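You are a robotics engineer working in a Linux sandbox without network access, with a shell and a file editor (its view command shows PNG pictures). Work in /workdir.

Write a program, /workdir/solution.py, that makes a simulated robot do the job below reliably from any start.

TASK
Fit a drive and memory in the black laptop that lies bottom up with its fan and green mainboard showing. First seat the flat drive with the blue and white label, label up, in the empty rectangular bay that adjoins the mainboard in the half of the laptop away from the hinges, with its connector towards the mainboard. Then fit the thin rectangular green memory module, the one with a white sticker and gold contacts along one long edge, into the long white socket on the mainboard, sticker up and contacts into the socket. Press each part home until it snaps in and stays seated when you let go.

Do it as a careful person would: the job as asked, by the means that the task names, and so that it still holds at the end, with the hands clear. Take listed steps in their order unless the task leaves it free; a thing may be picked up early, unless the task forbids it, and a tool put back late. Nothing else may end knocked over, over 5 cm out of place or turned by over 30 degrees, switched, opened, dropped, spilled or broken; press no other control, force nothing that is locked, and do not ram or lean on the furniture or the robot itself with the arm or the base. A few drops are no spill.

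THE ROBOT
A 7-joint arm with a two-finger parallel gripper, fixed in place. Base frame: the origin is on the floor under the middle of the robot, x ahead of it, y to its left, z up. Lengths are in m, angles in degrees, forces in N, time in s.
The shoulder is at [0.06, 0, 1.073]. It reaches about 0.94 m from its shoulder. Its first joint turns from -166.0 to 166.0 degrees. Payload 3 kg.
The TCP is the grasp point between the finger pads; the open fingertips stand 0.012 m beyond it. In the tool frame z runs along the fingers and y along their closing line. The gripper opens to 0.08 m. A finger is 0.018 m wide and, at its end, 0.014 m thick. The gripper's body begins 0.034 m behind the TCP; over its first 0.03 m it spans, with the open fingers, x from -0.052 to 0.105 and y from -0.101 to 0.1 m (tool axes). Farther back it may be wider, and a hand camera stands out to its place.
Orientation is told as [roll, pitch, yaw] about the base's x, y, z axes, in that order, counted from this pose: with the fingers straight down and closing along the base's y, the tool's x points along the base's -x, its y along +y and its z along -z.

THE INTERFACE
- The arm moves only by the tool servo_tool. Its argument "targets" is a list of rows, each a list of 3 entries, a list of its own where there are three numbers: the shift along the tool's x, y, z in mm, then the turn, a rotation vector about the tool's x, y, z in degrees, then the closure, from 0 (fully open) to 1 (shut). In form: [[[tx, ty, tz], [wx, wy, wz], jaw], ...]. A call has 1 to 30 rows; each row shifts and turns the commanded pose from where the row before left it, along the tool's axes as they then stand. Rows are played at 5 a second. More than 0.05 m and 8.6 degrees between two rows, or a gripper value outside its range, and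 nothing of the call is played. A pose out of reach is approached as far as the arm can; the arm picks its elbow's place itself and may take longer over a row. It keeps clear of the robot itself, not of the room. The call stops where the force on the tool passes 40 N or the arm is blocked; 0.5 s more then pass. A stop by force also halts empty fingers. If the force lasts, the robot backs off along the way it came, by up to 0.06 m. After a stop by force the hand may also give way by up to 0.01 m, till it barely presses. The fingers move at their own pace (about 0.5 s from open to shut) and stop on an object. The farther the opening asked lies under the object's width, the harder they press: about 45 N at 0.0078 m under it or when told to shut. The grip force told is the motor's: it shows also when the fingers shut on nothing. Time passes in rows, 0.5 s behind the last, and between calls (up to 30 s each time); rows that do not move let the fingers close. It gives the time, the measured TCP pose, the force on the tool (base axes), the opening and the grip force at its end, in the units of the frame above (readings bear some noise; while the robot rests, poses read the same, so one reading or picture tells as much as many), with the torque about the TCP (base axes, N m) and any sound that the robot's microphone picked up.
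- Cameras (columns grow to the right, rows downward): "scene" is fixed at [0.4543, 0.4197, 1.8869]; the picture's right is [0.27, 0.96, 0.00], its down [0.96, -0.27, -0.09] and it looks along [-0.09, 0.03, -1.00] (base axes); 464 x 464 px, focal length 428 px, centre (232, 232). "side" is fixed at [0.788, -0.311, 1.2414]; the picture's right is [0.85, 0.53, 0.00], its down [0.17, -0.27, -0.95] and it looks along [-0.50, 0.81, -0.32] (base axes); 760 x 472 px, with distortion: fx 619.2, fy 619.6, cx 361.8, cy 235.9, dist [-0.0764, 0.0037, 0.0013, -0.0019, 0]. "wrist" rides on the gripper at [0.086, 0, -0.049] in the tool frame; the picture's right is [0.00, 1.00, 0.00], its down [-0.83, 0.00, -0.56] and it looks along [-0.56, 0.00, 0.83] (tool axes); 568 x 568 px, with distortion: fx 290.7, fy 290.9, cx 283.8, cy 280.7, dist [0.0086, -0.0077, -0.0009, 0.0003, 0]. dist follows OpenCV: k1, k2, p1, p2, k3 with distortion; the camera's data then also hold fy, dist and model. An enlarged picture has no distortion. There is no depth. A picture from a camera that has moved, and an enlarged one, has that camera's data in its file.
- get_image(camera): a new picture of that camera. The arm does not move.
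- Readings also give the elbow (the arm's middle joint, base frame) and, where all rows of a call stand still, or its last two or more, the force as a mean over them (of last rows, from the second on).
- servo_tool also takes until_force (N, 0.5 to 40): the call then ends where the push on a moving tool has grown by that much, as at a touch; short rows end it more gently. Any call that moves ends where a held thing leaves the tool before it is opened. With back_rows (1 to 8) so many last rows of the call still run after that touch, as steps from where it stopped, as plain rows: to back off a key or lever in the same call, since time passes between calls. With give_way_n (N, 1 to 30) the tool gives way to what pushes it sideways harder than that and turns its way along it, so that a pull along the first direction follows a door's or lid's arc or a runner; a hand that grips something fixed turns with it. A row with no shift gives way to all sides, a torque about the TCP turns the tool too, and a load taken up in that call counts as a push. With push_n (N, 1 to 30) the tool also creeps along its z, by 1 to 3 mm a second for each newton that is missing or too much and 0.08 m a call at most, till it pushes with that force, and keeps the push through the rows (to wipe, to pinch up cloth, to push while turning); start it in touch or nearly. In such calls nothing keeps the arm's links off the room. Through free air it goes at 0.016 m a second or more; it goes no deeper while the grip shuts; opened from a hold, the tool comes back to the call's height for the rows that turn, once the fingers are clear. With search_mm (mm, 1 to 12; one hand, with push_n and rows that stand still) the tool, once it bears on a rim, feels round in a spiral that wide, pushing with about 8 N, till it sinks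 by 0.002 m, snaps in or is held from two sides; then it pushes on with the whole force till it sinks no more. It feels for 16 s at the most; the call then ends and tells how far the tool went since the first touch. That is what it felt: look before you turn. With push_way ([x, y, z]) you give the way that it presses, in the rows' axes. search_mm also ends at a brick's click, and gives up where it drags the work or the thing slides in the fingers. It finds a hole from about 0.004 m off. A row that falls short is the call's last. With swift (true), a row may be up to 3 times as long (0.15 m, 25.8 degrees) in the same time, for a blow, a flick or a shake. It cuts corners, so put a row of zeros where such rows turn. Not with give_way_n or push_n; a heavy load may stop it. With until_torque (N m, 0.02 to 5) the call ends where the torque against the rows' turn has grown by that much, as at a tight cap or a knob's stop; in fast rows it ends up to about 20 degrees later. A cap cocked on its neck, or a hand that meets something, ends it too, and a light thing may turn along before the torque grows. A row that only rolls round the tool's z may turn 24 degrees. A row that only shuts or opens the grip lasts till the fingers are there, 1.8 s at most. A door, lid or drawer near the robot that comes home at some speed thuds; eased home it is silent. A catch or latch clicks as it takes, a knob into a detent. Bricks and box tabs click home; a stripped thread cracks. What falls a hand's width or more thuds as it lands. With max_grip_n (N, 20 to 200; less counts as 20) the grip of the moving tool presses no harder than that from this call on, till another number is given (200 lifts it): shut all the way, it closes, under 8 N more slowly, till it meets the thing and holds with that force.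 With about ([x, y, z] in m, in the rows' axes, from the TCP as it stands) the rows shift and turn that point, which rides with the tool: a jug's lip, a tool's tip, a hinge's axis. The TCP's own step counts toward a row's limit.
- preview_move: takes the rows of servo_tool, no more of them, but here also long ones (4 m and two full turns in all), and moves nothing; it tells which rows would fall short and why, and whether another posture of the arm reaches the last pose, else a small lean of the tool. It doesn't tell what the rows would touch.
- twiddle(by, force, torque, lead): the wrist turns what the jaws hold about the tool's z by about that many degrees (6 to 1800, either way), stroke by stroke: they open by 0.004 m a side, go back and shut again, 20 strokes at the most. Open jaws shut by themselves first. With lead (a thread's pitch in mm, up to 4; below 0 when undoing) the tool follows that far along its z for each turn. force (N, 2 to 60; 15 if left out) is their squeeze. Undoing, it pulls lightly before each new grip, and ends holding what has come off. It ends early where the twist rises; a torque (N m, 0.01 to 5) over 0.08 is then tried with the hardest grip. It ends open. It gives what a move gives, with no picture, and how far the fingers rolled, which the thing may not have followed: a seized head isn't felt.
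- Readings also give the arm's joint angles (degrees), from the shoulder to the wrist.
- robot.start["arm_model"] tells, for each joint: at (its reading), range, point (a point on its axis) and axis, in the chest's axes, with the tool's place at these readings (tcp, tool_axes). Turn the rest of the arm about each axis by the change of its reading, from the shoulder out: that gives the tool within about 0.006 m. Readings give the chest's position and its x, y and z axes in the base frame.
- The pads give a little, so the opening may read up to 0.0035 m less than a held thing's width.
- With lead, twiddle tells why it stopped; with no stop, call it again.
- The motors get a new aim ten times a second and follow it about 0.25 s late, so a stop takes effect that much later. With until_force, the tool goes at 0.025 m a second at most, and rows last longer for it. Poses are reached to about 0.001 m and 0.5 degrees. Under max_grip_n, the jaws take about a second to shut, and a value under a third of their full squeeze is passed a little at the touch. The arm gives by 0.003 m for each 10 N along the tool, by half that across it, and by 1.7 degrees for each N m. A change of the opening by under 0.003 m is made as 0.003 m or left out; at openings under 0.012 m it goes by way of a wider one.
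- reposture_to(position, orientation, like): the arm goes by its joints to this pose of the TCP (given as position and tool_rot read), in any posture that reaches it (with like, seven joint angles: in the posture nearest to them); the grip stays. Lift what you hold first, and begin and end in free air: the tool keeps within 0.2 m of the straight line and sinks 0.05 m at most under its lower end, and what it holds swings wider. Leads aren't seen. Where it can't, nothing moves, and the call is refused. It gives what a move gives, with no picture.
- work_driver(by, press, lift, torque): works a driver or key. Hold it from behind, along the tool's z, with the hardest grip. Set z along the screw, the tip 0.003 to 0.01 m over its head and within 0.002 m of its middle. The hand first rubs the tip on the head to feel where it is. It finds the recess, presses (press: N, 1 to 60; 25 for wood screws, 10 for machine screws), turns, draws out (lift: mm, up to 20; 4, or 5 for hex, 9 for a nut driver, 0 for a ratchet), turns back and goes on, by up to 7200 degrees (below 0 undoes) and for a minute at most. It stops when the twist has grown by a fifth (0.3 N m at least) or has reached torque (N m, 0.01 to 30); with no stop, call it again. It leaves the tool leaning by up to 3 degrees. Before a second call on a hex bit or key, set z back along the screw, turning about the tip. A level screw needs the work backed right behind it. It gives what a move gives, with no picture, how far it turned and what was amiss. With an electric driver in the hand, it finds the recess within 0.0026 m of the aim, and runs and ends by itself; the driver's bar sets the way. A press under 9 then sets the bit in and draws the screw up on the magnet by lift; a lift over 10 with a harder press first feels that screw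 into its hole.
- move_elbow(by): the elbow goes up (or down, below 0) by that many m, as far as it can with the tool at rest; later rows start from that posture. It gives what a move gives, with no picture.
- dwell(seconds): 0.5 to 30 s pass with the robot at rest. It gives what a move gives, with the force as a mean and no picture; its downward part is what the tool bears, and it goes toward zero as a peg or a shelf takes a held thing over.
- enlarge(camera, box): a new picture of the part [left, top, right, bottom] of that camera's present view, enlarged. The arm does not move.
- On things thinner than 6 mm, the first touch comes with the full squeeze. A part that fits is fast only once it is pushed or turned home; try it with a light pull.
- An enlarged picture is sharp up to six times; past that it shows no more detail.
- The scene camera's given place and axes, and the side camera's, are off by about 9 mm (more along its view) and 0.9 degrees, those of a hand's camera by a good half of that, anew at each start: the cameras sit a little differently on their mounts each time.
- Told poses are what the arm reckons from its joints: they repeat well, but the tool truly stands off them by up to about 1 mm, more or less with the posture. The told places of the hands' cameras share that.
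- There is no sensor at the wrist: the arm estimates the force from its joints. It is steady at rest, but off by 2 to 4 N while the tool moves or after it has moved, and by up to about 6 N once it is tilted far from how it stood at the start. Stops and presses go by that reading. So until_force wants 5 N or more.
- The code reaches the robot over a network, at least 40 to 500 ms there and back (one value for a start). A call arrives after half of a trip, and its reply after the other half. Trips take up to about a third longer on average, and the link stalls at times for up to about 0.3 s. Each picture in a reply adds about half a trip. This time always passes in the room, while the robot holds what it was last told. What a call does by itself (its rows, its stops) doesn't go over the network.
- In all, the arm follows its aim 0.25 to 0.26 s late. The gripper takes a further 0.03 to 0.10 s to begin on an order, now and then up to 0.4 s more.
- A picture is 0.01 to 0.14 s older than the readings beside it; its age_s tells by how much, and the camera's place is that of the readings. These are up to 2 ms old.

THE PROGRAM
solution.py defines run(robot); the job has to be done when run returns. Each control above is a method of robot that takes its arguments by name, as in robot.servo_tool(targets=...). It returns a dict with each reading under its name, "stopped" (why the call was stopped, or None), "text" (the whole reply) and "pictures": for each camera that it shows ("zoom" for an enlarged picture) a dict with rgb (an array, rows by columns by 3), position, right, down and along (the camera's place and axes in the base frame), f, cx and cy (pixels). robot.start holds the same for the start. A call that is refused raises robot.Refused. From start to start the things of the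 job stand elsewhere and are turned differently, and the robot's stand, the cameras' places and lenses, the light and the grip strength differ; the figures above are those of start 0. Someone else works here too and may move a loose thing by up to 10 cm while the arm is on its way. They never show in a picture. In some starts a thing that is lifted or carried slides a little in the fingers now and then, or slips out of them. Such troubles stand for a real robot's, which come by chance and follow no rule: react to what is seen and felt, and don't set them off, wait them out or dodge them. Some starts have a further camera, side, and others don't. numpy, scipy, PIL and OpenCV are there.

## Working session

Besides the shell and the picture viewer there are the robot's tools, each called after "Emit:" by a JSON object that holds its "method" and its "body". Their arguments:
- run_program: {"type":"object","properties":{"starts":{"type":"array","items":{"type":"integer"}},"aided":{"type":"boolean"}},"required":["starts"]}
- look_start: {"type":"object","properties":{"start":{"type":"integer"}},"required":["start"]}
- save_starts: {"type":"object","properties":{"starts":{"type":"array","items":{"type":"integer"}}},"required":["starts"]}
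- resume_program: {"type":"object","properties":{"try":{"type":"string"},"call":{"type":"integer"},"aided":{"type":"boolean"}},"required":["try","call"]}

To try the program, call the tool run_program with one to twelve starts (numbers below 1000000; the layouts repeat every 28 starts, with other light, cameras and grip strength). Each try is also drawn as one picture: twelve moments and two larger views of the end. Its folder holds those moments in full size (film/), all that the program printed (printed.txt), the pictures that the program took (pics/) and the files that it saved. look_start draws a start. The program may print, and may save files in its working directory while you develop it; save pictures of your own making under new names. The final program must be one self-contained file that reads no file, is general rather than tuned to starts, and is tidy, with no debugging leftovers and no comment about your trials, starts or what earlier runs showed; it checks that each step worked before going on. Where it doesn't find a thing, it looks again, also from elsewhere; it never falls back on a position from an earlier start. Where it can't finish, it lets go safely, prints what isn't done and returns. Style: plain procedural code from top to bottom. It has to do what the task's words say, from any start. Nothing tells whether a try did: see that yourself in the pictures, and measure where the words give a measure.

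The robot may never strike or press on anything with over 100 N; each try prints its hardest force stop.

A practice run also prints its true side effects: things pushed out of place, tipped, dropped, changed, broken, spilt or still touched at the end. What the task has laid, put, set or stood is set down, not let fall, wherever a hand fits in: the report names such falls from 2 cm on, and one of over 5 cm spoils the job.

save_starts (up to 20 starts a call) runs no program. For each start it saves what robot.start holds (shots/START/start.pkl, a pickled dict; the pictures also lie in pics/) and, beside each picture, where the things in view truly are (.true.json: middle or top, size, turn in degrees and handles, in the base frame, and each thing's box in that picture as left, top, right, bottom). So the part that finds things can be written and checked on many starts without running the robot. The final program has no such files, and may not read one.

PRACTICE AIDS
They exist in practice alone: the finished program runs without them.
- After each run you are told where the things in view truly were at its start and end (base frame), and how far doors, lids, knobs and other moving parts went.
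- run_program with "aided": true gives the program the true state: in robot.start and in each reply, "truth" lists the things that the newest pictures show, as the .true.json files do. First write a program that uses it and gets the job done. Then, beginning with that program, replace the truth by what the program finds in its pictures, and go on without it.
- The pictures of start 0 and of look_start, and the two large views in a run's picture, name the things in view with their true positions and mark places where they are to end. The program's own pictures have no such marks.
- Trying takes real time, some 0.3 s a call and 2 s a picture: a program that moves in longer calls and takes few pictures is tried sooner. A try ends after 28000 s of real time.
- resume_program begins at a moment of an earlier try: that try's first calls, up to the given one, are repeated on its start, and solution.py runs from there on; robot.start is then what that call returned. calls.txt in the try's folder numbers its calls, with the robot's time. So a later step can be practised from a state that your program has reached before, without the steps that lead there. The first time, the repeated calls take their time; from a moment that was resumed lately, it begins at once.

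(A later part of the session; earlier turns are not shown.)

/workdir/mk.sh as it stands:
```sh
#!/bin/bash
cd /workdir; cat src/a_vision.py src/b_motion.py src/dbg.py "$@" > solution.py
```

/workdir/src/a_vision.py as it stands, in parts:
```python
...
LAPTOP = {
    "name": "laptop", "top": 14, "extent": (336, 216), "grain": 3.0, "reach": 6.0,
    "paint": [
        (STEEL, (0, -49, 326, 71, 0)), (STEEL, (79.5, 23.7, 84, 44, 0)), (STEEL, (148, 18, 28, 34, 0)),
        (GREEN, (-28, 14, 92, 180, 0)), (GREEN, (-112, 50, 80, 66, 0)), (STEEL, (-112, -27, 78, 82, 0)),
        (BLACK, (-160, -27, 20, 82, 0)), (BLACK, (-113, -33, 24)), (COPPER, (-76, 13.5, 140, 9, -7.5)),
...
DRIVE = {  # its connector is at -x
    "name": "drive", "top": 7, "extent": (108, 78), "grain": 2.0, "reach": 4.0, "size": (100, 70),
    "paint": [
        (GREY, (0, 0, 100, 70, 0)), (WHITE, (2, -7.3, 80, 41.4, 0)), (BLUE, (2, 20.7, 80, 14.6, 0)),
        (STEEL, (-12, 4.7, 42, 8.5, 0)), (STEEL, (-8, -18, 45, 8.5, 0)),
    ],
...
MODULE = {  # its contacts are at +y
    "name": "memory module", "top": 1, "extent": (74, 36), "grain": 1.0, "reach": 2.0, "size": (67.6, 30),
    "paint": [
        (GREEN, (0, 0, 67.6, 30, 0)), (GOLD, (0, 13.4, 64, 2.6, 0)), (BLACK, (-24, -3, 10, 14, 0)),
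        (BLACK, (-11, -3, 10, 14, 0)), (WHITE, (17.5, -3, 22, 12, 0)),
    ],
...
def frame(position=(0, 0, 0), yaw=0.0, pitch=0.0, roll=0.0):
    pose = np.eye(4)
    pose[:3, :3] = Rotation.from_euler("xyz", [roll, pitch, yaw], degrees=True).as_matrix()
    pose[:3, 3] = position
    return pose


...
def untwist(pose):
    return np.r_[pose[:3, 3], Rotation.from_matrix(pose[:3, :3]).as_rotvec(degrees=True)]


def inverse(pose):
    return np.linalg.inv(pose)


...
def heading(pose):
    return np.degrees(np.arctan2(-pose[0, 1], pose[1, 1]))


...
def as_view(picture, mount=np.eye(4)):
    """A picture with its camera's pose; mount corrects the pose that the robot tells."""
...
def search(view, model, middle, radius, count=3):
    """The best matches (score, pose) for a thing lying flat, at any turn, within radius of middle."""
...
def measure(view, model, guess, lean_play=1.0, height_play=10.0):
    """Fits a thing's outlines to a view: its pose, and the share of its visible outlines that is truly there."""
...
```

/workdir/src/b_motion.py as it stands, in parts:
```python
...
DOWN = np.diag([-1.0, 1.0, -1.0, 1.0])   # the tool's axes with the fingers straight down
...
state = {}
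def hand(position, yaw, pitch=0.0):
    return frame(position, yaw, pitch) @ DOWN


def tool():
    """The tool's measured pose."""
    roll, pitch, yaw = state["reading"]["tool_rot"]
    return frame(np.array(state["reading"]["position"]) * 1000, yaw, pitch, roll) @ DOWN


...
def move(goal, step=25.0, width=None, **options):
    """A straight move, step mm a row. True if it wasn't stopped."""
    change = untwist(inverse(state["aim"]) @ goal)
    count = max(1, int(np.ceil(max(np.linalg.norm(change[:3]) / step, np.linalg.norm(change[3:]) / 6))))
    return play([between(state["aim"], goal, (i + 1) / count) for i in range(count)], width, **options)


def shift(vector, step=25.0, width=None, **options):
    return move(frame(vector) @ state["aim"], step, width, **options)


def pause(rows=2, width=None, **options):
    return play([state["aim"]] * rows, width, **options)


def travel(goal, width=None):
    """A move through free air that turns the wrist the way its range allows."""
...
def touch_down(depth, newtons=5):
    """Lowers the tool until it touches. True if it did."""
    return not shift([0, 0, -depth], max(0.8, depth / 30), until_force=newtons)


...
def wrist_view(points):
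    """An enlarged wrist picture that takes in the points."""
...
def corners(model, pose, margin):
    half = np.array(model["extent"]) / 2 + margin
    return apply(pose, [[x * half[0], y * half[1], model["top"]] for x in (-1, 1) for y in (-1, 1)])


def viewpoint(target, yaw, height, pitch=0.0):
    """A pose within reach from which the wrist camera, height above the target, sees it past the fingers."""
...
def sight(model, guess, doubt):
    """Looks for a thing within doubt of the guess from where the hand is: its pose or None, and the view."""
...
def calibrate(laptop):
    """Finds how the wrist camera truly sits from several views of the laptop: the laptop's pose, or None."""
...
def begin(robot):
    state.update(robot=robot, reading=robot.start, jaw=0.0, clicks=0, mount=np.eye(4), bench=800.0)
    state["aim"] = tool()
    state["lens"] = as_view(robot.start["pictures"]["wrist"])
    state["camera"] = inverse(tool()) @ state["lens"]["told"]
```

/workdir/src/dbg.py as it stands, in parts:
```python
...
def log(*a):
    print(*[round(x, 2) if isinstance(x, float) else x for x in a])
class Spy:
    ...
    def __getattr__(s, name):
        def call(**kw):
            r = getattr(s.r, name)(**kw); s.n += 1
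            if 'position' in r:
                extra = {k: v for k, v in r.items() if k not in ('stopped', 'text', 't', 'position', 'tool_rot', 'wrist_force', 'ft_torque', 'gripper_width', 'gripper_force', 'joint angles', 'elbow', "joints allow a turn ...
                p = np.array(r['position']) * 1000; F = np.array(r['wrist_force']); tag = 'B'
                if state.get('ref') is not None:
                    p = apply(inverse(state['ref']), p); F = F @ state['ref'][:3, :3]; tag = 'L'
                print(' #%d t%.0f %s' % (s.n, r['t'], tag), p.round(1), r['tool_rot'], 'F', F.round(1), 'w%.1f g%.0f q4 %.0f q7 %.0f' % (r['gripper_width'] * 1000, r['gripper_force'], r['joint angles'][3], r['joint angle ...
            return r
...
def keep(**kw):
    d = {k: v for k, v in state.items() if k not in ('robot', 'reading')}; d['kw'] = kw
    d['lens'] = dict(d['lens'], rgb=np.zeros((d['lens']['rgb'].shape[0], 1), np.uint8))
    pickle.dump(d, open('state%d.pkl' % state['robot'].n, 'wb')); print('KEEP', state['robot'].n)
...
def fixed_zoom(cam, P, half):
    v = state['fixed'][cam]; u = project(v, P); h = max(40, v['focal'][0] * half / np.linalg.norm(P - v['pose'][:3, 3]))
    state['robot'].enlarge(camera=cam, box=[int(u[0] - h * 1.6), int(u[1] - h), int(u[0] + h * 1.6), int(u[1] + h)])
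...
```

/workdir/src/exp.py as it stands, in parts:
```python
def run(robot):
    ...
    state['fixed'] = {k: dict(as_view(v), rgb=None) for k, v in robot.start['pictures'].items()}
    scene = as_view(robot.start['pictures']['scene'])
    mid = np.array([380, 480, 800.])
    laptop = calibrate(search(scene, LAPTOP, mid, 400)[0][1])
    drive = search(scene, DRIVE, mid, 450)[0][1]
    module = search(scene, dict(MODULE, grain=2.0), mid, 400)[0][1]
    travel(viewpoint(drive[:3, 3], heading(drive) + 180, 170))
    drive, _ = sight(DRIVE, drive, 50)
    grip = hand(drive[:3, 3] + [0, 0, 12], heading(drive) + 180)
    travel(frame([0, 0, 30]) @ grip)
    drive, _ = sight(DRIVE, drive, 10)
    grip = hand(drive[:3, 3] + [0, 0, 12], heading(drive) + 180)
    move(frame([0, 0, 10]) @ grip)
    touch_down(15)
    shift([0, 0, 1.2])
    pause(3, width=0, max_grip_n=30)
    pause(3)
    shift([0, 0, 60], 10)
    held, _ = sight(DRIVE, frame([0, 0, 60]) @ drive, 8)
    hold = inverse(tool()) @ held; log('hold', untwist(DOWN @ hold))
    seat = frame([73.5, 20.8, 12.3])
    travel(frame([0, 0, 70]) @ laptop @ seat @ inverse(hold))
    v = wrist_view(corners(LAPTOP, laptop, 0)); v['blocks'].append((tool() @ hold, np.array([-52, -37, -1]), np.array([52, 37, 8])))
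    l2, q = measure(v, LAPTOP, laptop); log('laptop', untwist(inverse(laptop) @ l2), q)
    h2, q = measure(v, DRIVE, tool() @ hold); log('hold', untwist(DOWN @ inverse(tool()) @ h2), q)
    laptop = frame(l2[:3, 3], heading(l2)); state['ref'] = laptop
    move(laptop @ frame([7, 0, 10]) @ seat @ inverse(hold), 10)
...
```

Emit:
{"method": "run_program", "body": {"starts": [0], "aided": true}}

```text
start 0: the program crashed; ended at 38 s after 19 calls; force stops 0; side effects: none; picture: runs/007_start0/film.png
truly, at the start (base frame, m): opened laptop middle [0.578, 0.507, 0.814], turned -162.0 degrees; 480 GB drive middle [0.184, 0.566, 0.803], turned -45.0 degrees
truly, at the end (base frame, m): opened laptop middle [0.578, 0.507, 0.814], turned -162.0 degrees; 480 GB drive middle [0.185, 0.567, 0.803], turned -45.0 degrees; usb board middle [0.373, 0.692, 0.803], turned 174.0 degrees; 8 GB memory module middle [0.354, 0.354, 0.801], turned -45.0 degrees; black aerial lead middle [0.484, 0.477, 0.811]; grey aerial lead middle [0.483, 0.471, 0.811]; middle top drawer middle [0.467, 0.658, 0.623], slid to 0.0 (shut 0.0, open 0.34); power jack board middle [0.509, 0.774, 0.803], turned -113.0 degrees; laptop lid middle [0.58, 0.499, 0.803], turned to -0.0 degrees (shut 0.0, open 135.0); bottom cover middle [0.256, 1.008, 0.843], turned -120.0 degrees
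truly, parts that move: laptop lid turns from 0 (shut) to 135 (open) degrees: -0 at the start, -0 to -0 on the way, -0 at the end; cooling fan turns from 0 (shut) to 360 (open) degrees: -0 at the start, -0 to -0 on the way, -0 at the end; right top drawer slides from 0 (shut) to 340 (open) mm: 0 at the start, 0 to 0 on the way, 0 at the end; middle top drawer slides from 0 (shut) to 340 (open) mm: 0 at the start, 0 to 0 on the way, 0 at the end
.3 988.2] [0.1, -15.1, 43.2] F [-0.1  0.8 -0.6] w80.0 g0 q4 118 q7 9   
sight laptop [ 581.82  509.81  791.58    0.36   -0.02 -162.11] 0.98 0.62
 #5 t15 B [ 570.6  447.6 1055.5] [0.2, -0.1, 83.1] F [-0.6 -0.6 -2. ] w80.0 g0 q4 87 q7 -31   
sight laptop [ 579.34  510.9   790.72    0.38    0.27 -162.07] 0.97 0.65
 #7 t19 B [534.2 501.8 963.7] [-0.1, 15.1, 153.3] F [ 0.1 -0.5  0.6] w80.0 g0 q4 93 q7 -80   
sight laptop [ 576.7   510.23  789.9    -0.29    0.41 -162.  ] 0.97 0.57
calibrate [   1.78    3.88   -9.13    0.3     0.13    0.16  576.16  507.72  799.57 -162.12] 0.37
 #9 t27 B [197.6 572.2 920.6] [0.0, -0.1, 135.3] F [0.8 0.2 0.4] w80.0 g0 q4 117 q7 -40   
sight drive [182.96 565.89 800.3   -0.2    0.09 -45.12] 1.0 0.94
 #11 t28 B [181.5 566.  842.4] [0.1, -0.1, 134.8] F [ 0.2 -0.3  1. ] w80.0 g0 q4 119 q7 -32   
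sight drive [183.04 566.42 800.    -0.08   0.12 -45.13] 1.0 0.92
 #13 t29 B [182.7 566.8 821.8] [0.1, -0.1, 134.8] F [-1.3 -1.1  1.4] w80.0 g0 q4 118 q7 -30   
 #14 t33 B [182.7 567.1 812. ] [0.1, -0.1, 134.8] F [-0.8 -0.3  0.7] w80.0 g0 q4 118 q7 -30 {'until_force': 5} stopped in row 16: F changed by as much as was asked; line {'stopped in row 16': "the force on the tool changed by as much as was asked; the commanded pose now lies on the row's line, as far along as the tool got"}
 #15 t34 B [182.7 566.5 813. ] [0.0, -0.1, 134.8] F [-0.4 -1.2  0.1] w80.0 g0 q4 118 q7 -30   
 #16 t36 B [182.6 566.9 812.9] [0.1, -0.1, 134.8] F [-0.7 -1.4  0.3] w69.0 g26 q4 118 q7 -30 {'max_grip_n': 30}  
 #17 t37 B [182.6 566.9 812.9] [0.1, -0.1, 134.8] F [-0.6 -1.5  0.1] w69.0 g26 q4 118 q7 -30   
 #18 t38 B [182.7 566.6 853.3] [-0.1, -0.2, 134.8] F [-0.7 -0.6 -2.1] w58.2 g0 q4 119 q7 -33  stopped in row 5: the held thing left the tool; the commanded pose is now the measured one {'stopped in row 5': 'the held thing left the tool; the commanded pose is now the measured one'}
sight drive [165.24 569.35 847.66   0.01   0.17 -48.54] 0.15 -0.04
Traceback (most recent call last):
  File "solution.py", line 518, in run
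    hold = inverse(tool()) @ held; log('hold', untwist(DOWN @ hold))
           ~~~~~~~~~~~~~~~~^~~~~~
ValueError: matmul: Input operand 1 does not have enough dimensions (has 0, gufunc core with signature (n?,k),(k,m?)->(n?,m?) requires 1)
```

View /workdir/runs/007_start0/film.png

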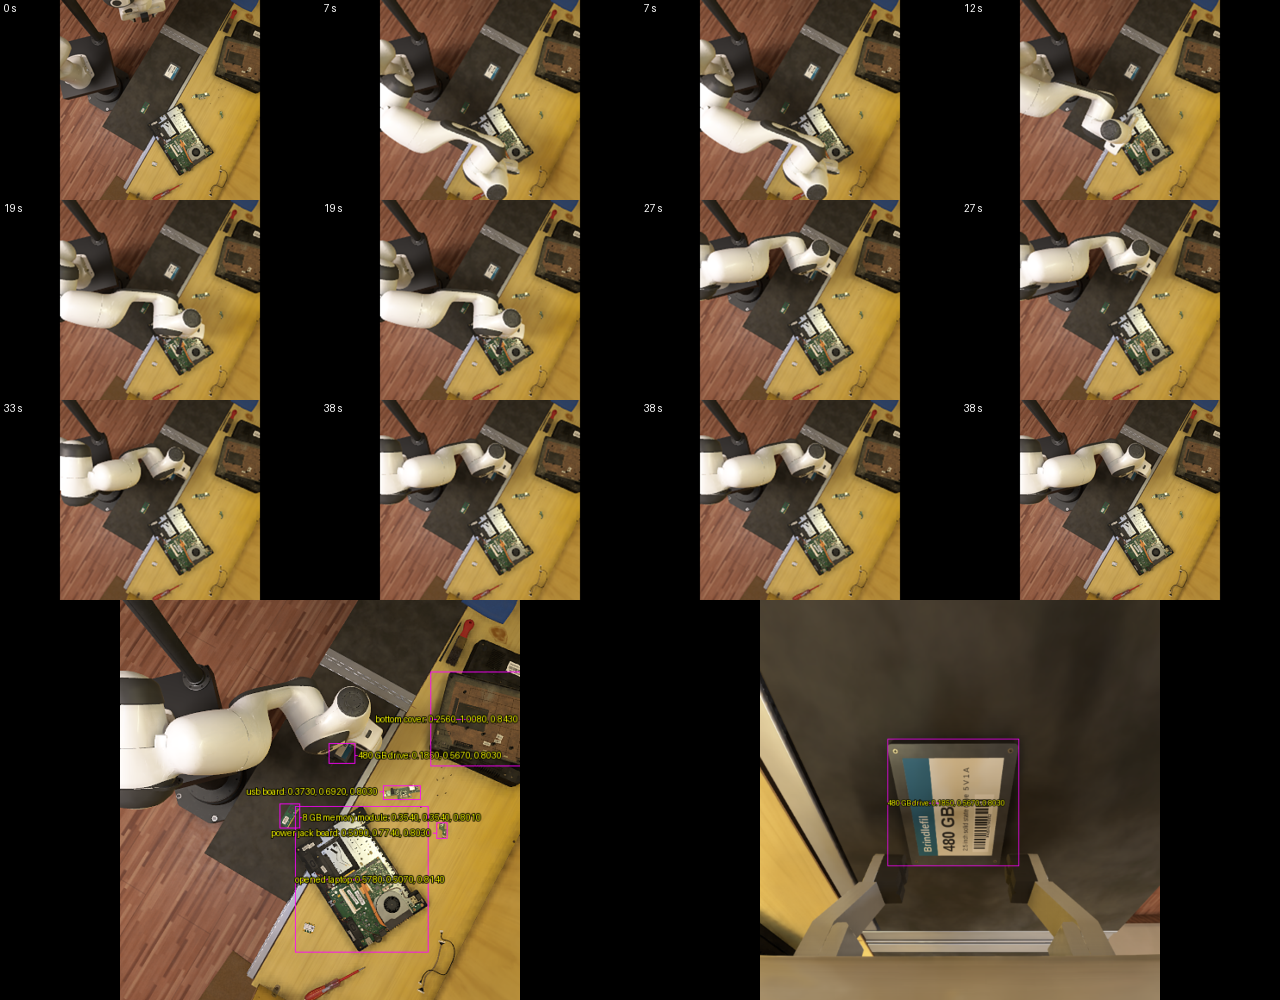

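```bash
cd /workdir; ls runs/007_start0 runs/007_start0/film runs/007_start0/pics
```

```text
runs/007_start0:
calls.txt
film
film.png
pics
printed.txt
solution.py

runs/007_start0/film:
00_0s.png
01_7s.png
02_7s.png
03_12s.png
04_19s.png
05_19s.png
06_27s.png
07_27s.png
08_33s.png
09_38s.png
10_38s.png
11_38s.png

runs/007_start0/pics:
000_scene.json
000_scene.png
000_side.json
000_side.png
000_wrist.json
000_wrist.png
003_zoom.json
003_zoom.png
006_zoom.json
006_zoom.png
008_zoom.json
008_zoom.png
011_zoom.json
011_zoom.png
014_zoom.json
014_zoom.png
016_zoom.json
016_zoom.png
025_zoom.json
025_zoom.png
```

```bash
cd /workdir && python3 - <<'E'
s=open('src/exp.py').read()
a=s.index("    grip = hand(drive[:3, 3] + [0, 0, 12], heading(drive) + 180)\n    travel")
b=s.index("    held, _ = sight")
s=s[:a]+'''    for attempt in range(3):
        grip = hand(drive[:3, 3] + [0, 0, 12], heading(drive) + 180)
        travel(frame([0, 0, 30]) @ grip, width=80)
        drive, _ = sight(DRIVE, drive, 10)
        grip = hand(drive[:3, 3] + [0, 0, 12], heading(drive) + 180)
        move(frame([0, 0, 10]) @ grip)
        touch_down(15)
        shift([0, 0, 1.2])
        pause(3, width=0, max_grip_n=30 if attempt < 2 else 200)
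        if shift([0, 0, 60], 10): break
'''+s[b:]
open('src/exp.py','w').write(s)
s=open('src/dbg.py').read()
s=s.replace("if k not in ('stopped',","if not k.startswith('stopped') and k not in ('stopped',")
open('src/dbg.py','w').write(s)
E
./mk.sh src/exp.py
```

```text
(no output)
```

Emit:
{"method": "run_program", "body": {"starts": [0], "aided": true}}

```text
start 0: the program ran to its end; ended at 84 s after 58 calls; force stops 0; side effects: none; picture: runs/008_start0/film.png
truly, at the start (base frame, m): opened laptop middle [0.578, 0.507, 0.814], turned -162.0 degrees; 480 GB drive middle [0.184, 0.566, 0.803], turned -45.0 degrees
truly, at the end (base frame, m): opened laptop middle [0.577, 0.508, 0.814], turned -162.0 degrees; grey aerial lead middle [0.488, 0.467, 0.811]; grey aerial plug middle [0.545, 0.435, 0.811], turned 163.0 degrees; black aerial lead middle [0.483, 0.5, 0.811]; black aerial plug middle [0.531, 0.522, 0.811], turned -148.0 degrees; 480 GB drive middle [0.445, 0.498, 0.818], turned -123.0 degrees; laptop lid middle [0.579, 0.5, 0.803], turned to -0.0 degrees (shut 0.0, open 135.0); cooling fan middle [0.673, 0.573, 0.814], turned to 0.0 degrees (shut 0.0, open 360.0); clock battery plug middle [0.718, 0.473, 0.816], turned -162.0 degrees; clock battery lead middle [0.726, 0.488, 0.818]; 8 GB memory module middle [0.354, 0.354, 0.801], turned -45.0 degrees; wireless card middle [0.679, 0.328, 0.801], turned -33.0 degrees; clock battery middle [0.749, 0.508, 0.819], turned -162.0 degrees; usb board middle [0.373, 0.692, 0.803], turned 174.0 degrees; power jack board middle [0.509, 0.774, 0.803], turned -113.0 degrees; middle top drawer middle [0.467, 0.658, 0.623], slid to 0.0 (shut 0.0, open 0.34)
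truly, parts that move: laptop lid turns from 0 (shut) to 135 (open) degrees: -0 at the start, -0 to -0 on the way, -0 at the end; cooling fan turns from 0 (shut) to 360 (open) degrees: -0 at the start, -0 to -0 on the way, 0 at the end; right top drawer slides from 0 (shut) to 340 (open) mm: 0 at the start, 0 to 0 on the way, 0 at the end; middle top drawer slides from 0 (shut) to 340 (open) mm: 0 at the start, 0 to 0 on the way, 0 at the end
.74 10.76 -0.03  0.2   0.06]
 #41 t71 L [78.9 20.6 24.5] [-0.1, 0.0, 17.9] F [ 1.4 -0.2 -0.2] w0.0 g35 q4 105 q7 39   
drive [78.48 20.53 10.86 -0.03  0.2   0.06]
 #42 t72 L [78.3 21.  24.3] [-0.1, 0.0, 17.9] F [ 1.5 -0.9 -0.6] w0.0 g35 q4 105 q7 39   
drive [77.88 20.94 10.66 -0.03  0.2   0.06]
 #43 t72 L [77.  20.4 24.5] [-0.1, 0.0, 17.9] F [1.5 0.6 0. ] w0.0 g35 q4 104 q7 39   
drive [76.55 20.42 10.86 -0.03  0.2   0.06]
 #44 t73 L [75.8 20.3 24.4] [-0.1, 0.0, 17.9] F [0.5 0.5 0.4] w0.0 g35 q4 104 q7 39   
drive [75.35 20.28 10.76 -0.03  0.2   0.06]
 #45 t74 L [75.1 21.2 24.4] [-0.1, 0.0, 17.9] F [ 1.1  0.5 -0.3] w0.0 g35 q4 104 q7 39   
drive [74.68 21.13 10.76 -0.03  0.2   0.06]
 #46 t75 L [73.8 20.5 24.3] [-0.1, 0.0, 17.9] F [1.7 0.2 1.8] w0.0 g35 q4 104 q7 39   
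drive [73.33 20.52 10.66 -0.03  0.2   0.06]
 #47 t76 L [73.2 21.1 24.3] [-0.1, 0.0, 17.9] F [ 1.7 -0.2  0.6] w0.0 g34 q4 104 q7 38   
drive [72.79 21.11 10.66 -0.03  0.2   0.06]
 #48 t76 L [71.7 20.6 24.2] [-0.1, 0.0, 17.9] F [ 1.7 -0.7  2.7] w0.0 g35 q4 103 q7 38   
drive [71.24 20.56 10.56 -0.03  0.2   0.06]
 #49 t77 L [70.9 20.8 24.4] [-0.1, 0.0, 17.9] F [ 1.1 -1.   0.2] w0.0 g35 q4 103 q7 38   
drive [70.48 20.8  10.76 -0.03  0.2   0.06]
 #50 t78 L [69.5 20.6 24.3] [-0.1, 0.0, 17.9] F [ 1.7 -0.   2.1] w0.0 g35 q4 103 q7 38   
drive [69.03 20.54 10.66 -0.03  0.2   0.06]
 #51 t79 L [68.8 21.  24.4] [-0.1, 0.0, 17.9] F [ 1.2 -0.3  1.5] w0.0 g35 q4 103 q7 38   
drive [68.33 20.97 10.76 -0.03  0.2   0.06]
 #52 t79 L [67.7 20.8 24.4] [-0.1, 0.0, 17.9] F [ 0.8 -0.8  0.8] w0.0 g35 q4 102 q7 38   
drive [67.22 20.81 10.76 -0.03  0.2   0.06]
 #53 t80 L [67.6 20.9 24.3] [-0.1, 0.0, 17.9] F [ 1.1 -1.   1. ] w0.0 g35 q4 102 q7 38   
drive [67.13 20.84 10.66 -0.03  0.2   0.06]
TRUTH {'name': 'opened laptop', 'centre': [0.578, 0.507, 0.814], 'size': [0.34, 0.236, 0.014], 'yaw': -162.0, 'tilt': 0, 'foot_top_z': [0.807, 0.821]}
TRUTH {'name': '480 GB drive', 'centre': [0.451, 0.487, 0.818], 'size': [0.1, 0.07, 0.007], 'yaw': -138.0, 'tilt': 5, 'foot_top_z': [0.81, 0.825]}
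TRUTH {'name': 'red tester screwdriver', 'centre': [0.84, 0.363, 0.811], 'size': [0.19, 0.024, 0.024], 'yaw': -78.0, 'tilt': 1, 'foot_top_z': [0.797, 0.825]}
 #56 t82 L [66.3 22.4 24.4] [-0.1, 0.0, 17.7] F [-1.   2.8 -0.5] w77.6 g0 q4 102 q7 38   
 #57 t84 L [ 66.7  20.7 114.3] [-0.1, 0.0, 17.9] F [ 0.7  0.7 -2. ] w77.9 g0 q4 102 q7 36   
laptop [ 0.81 -1.63  0.17  0.05 -0.19 -0.27] 0.95
drive [68.37 24.26  7.89 -0.18 -0.05  7.2 ] 0.15
```

```bash
cd /workdir; sed -n 14,62p runs/008_start0/printed.txt; ls runs/008_start0 runs/008_start0/pics/*png
```

```text
 #13 t29 B [182.7 565.6 820.9] [0.0, 0.1, 135.1] F [-0.6  0.   1.8] w80.0 g0 q4 118 q7 -30   
 #14 t33 B [182.5 566.2 812. ] [0.0, 0.1, 135.1] F [-0.7 -0.6  1.8] w80.0 g0 q4 118 q7 -30 {'until_force': 5} stopped in row 16: F changed by as much as was asked; line 
 #15 t34 B [182.4 566.  813. ] [-0.1, 0.1, 135.1] F [-0.6 -0.7  0.5] w80.0 g0 q4 118 q7 -30   
 #16 t36 B [182.5 565.9 812.9] [-0.1, 0.1, 135.1] F [-1.2 -0.5  0.6] w69.0 g26 q4 118 q7 -30 {'max_grip_n': 30}  
 #17 t37 B [182.1 565.9 873.6] [-0.3, 0.1, 135.1] F [-0.2 -1.  -2.5] w58.1 g0 q4 120 q7 -34  stopped in row 6: the held thing left the tool; the commanded pose is now the measured one 
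 #18 t38 B [182.7 565.8 842. ] [-0.2, 0.1, 135.1] F [-0.1 -0.4  1. ] w80.0 g0 q4 119 q7 -32   
sight drive [183.91 566.58 799.75  -0.12   0.11 -42.58] 1.0 0.92
 #20 t40 B [184.  566.7 822.1] [-0.3, 0.1, 137.5] F [-0.6 -0.2  0.3] w80.0 g0 q4 118 q7 -33   
 #21 t43 B [183.4 567.  812.1] [-0.1, 0.0, 137.5] F [-0.3  0.2  1.1] w80.0 g0 q4 118 q7 -32 {'until_force': 5} stopped in row 15: F changed by as much as was asked; line 
 #22 t44 B [183.7 566.9 813.3] [-0.1, 0.1, 137.4] F [-0.1 -0.1  0.6] w80.0 g0 q4 118 q7 -32   
 #23 t46 B [183.7 566.8 813.2] [-0.1, 0.1, 137.4] F [-0.1  0.   0.5] w69.0 g26 q4 118 q7 -32 {'max_grip_n': 30}  
 #24 t47 B [183.8 566.4 872.5] [0.1, 0.2, 137.5] F [ 0.2 -1.2 -2.2] w51.6 g0 q4 119 q7 -37  stopped in row 6: the held thing left the tool; the commanded pose is now the measured one 
 #25 t49 B [183.9 566.6 840.7] [0.1, 0.2, 137.5] F [ 0.3 -1.1  1.5] w79.6 g0 q4 119 q7 -34   
sight drive [184.31 564.88 799.9   -0.12   0.11 -42.95] 1.0 0.92
 #27 t50 B [184.1 564.7 821.6] [0.0, 0.2, 136.9] F [-0.3  0.4  0.9] w79.6 g0 q4 118 q7 -33   
 #28 t53 B [184.5 564.6 812. ] [0.0, 0.2, 137.0] F [ 1.1 -0.7  1.6] w79.7 g0 q4 118 q7 -32 {'until_force': 5} stopped in row 16: F changed by as much as was asked; line 
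 #29 t54 B [184.3 564.7 813. ] [0.0, 0.2, 137.0] F [ 0.3  0.  -0.4] w79.6 g0 q4 118 q7 -32   
 #30 t56 B [184.4 564.6 812.9] [0.0, 0.2, 137.0] F [ 0.3 -0.2 -0.6] w68.8 g44 q4 118 q7 -32 {'max_grip_n': 200}  
 #31 t57 B [184.4 564.2 873.6] [0.0, 0.2, 137.0] F [-0.4 -0.6 -1.1] w68.8 g45 q4 120 q7 -36   
sight drive [184.06 564.44 859.93  -0.12   0.05 -42.95] 1.0 0.78
hold [   0.46    0.05  -13.67    0.31    0.2  -179.95]
 #33 t62 B [471.1 477.1 892. ] [-0.1, 0.4, 32.9] F [ 0.  -0.6  0.6] w0.0 g35 q4 108 q7 27  stopped in row 19: the held thing left the tool; the commanded pose is now the measured one 
laptop [-0.2   0.33 -0.52  0.1  -0.13 -0.06] 0.95
hold [   0.46    0.05  -13.67    0.31    0.2  -179.95] 0.0
 #35 t64 L [81.3 20.6 35.9] [-0.1, 0.1, 17.8] F [ 1.1  0.7 -0.5] w0.0 g35 q4 106 q7 39   
laptop [ 0.27 -0.01 -0.03  0.1  -0.24 -0.05] 0.87
drive [80.82 20.52 22.26 -0.03  0.1  -0.04] 0.0
 #37 t65 L [81.3 20.7 35.9] [-0.1, 0.0, 17.9] F [ 0.6  0.6 -0.3] w0.0 g35 q4 106 q7 39   
KEEP 37
 #38 t69 L [80.6 20.7 24.4] [-0.1, 0.0, 17.9] F [0.7 1.  1. ] w0.0 g35 q4 105 q7 39 {'until_force': 5} stopped in row 18: F changed by as much as was asked; line 
drive [80.09 20.64 10.76 -0.03  0.2   0.06]
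 #40 t70 L [80.6 20.8 24.4] [-0.1, 0.0, 17.9] F [0.6 0.9 0.8] w0.0 g34 q4 105 q7 39   
drive [80.13 20.74 10.76 -0.03  0.2   0.06]
 #41 t71 L [78.9 20.6 24.5] [-0.1, 0.0, 17.9] F [ 1.4 -0.2 -0.2] w0.0 g35 q4 105 q7 39   
drive [78.48 20.53 10.86 -0.03  0.2   0.06]
 #42 t72 L [78.3 21.  24.3] [-0.1, 0.0, 17.9] F [ 1.5 -0.9 -0.6] w0.0 g35 q4 105 q7 39   
drive [77.88 20.94 10.66 -0.03  0.2   0.06]
 #43 t72 L [77.  20.4 24.5] [-0.1, 0.0, 17.9] F [1.5 0.6 0. ] w0.0 g35 q4 104 q7 39   
drive [76.55 20.42 10.86 -0.03  0.2   0.06]
 #44 t73 L [75.8 20.3 24.4] [-0.1, 0.0, 17.9] F [0.5 0.5 0.4] w0.0 g35 q4 104 q7 39   
drive [75.35 20.28 10.76 -0.03  0.2   0.06]
 #45 t74 L [75.1 21.2 24.4] [-0.1, 0.0, 17.9] F [ 1.1  0.5 -0.3] w0.0 g35 q4 104 q7 39   
drive [74.68 21.13 10.76 -0.03  0.2   0.06]
 #46 t75 L [73.8 20.5 24.3] [-0.1, 0.0, 17.9] F [1.7 0.2 1.8] w0.0 g35 q4 104 q7 39   
drive [73.33 20.52 10.66 -0.03  0.2   0.06]
 #47 t76 L [73.2 21.1 24.3] [-0.1, 0.0, 17.9] F [ 1.7 -0.2  0.6] w0.0 g34 q4 104 q7 38   
drive [72.79 21.11 10.66 -0.03  0.2   0.06]
 #48 t76 L [71.7 20.6 24.2] [-0.1, 0.0, 17.9] F [ 1.7 -0.7  2.7] w0.0 g35 q4 103 q7 38   
drive [71.24 20.56 10.56 -0.03  0.2   0.06]
runs/008_start0/pics/000_scene.png
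runs/008_start0/pics/000_side.png
runs/008_start0/pics/000_wrist.png
runs/008_start0/pics/003_zoom.png
runs/008_start0/pics/006_zoom.png
runs/008_start0/pics/008_zoom.png
runs/008_start0/pics/011_zoom.png
runs/008_start0/pics/014_zoom.png
runs/008_start0/pics/016_zoom.png
runs/008_start0/pics/025_zoom.png
runs/008_start0/pics/033_zoom.png
runs/008_start0/pics/041_zoom.png
runs/008_start0/pics/044_zoom.png
runs/008_start0/pics/046_zoom.png
runs/008_start0/pics/050_zoom.png
runs/008_start0/pics/067_zoom.png
runs/008_start0/pics/068_side.png
runs/008_start0/pics/071_zoom.png

runs/008_start0:
calls.txt
film
film.png
pics
printed.txt
solution.py
state37.pkl
```

View /workdir/runs/008_start0/film.png

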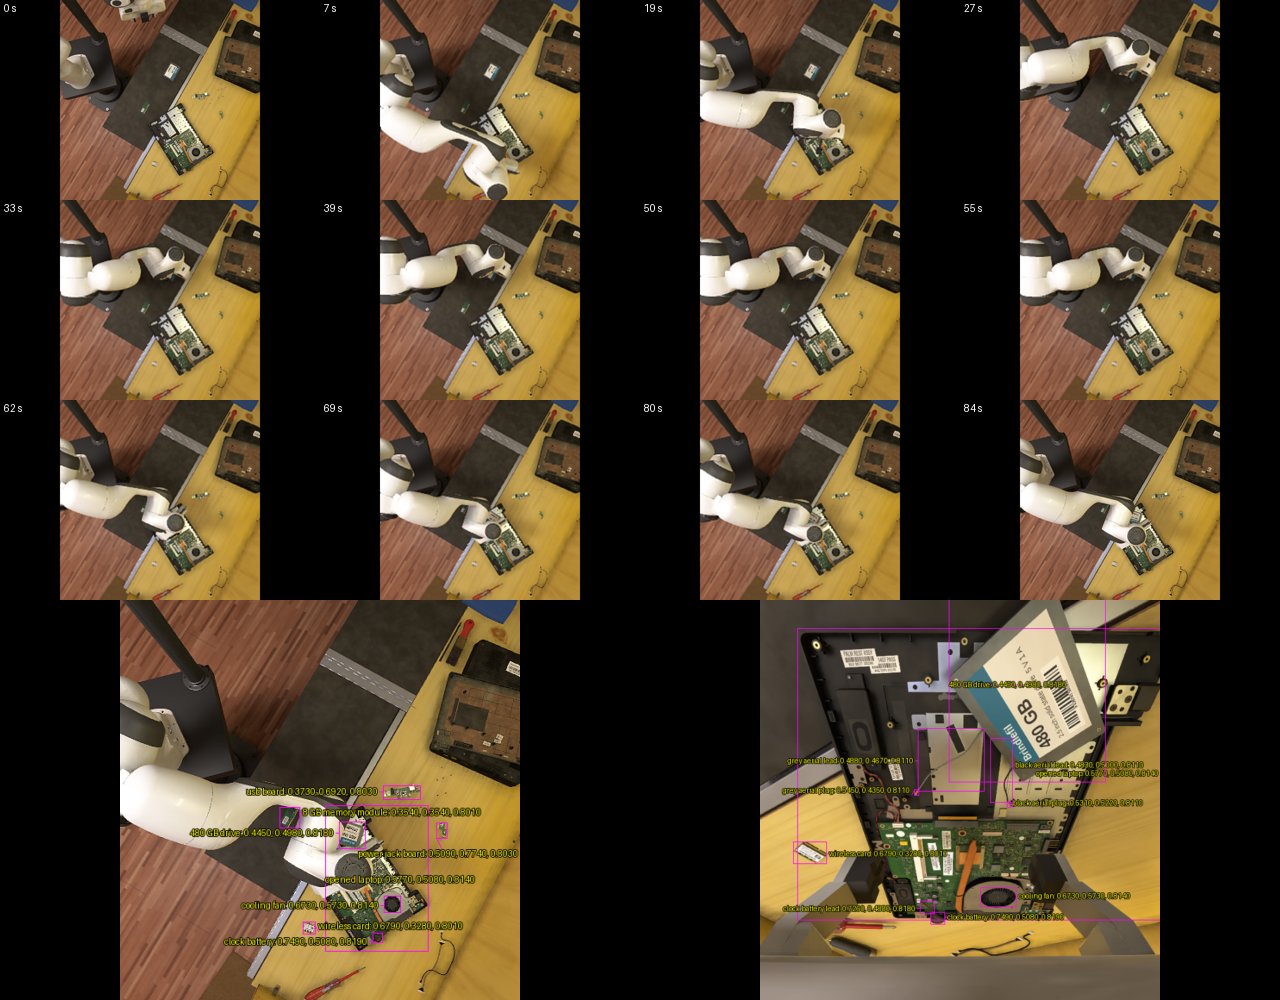

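```bash
cd /workdir && cat > src/exp2.py <<'E'

def run(robot):
    begin(Spy(robot))
    state['fixed'] = {k: dict(as_view(v), rgb=None) for k, v in robot.start['pictures'].items()}
    scene = as_view(robot.start['pictures']['scene'])
    mid = np.array([380, 480, 800.])
    laptop = calibrate(search(scene, LAPTOP, mid, 400)[0][1])
    drive = search(scene, DRIVE, mid, 450)[0][1]
    module = search(scene, dict(MODULE, grain=2.0), mid, 400)[0][1]
    travel(viewpoint(drive[:3, 3], heading(drive) + 180, 170))
    drive, _ = sight(DRIVE, drive, 50)
    grip = hand(drive[:3, 3] + [0, 0, 12], heading(drive) + 180)
    travel(frame([0, 0, 10]) @ grip, width=80)
    touch_down(15)
    keep(laptop=laptop, drive=drive, module=module)
    shift([0, 0, 0.8])
    pause(3, width=0)
    hold = inverse(tool()) @ drive
    def chk():
        nonlocal hold
        v = wrist_view(corners(DRIVE, tool() @ hold, 0))
        h2, q = measure(v, DRIVE, tool() @ hold, 10); hold = inverse(tool()) @ h2; log('hold', untwist(frame(yaw=180) @ DOWN @ hold), q)
        return q > 0.5
    chk()
    fixed_zoom('side', tool()[:3, 3], 30)
    for dz in (4, 0, 0, 26, 0, 0):
        if dz: ok = shift([0, 0, dz], 5)
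        else: ok = pause(12)
        if not chk() or not ok: return
    fixed_zoom('side', tool()[:3, 3], 30)
    for k in (1, -1):
        ok = travel(frame([40 * k, -40 * k, 0]) @ state['aim'] @ frame(yaw=60 * k))
        if not chk() or not ok: return
    touch_down(40)
    pause(width=80)
E
./mk.sh src/exp2.py
```

```text
(no output)
```

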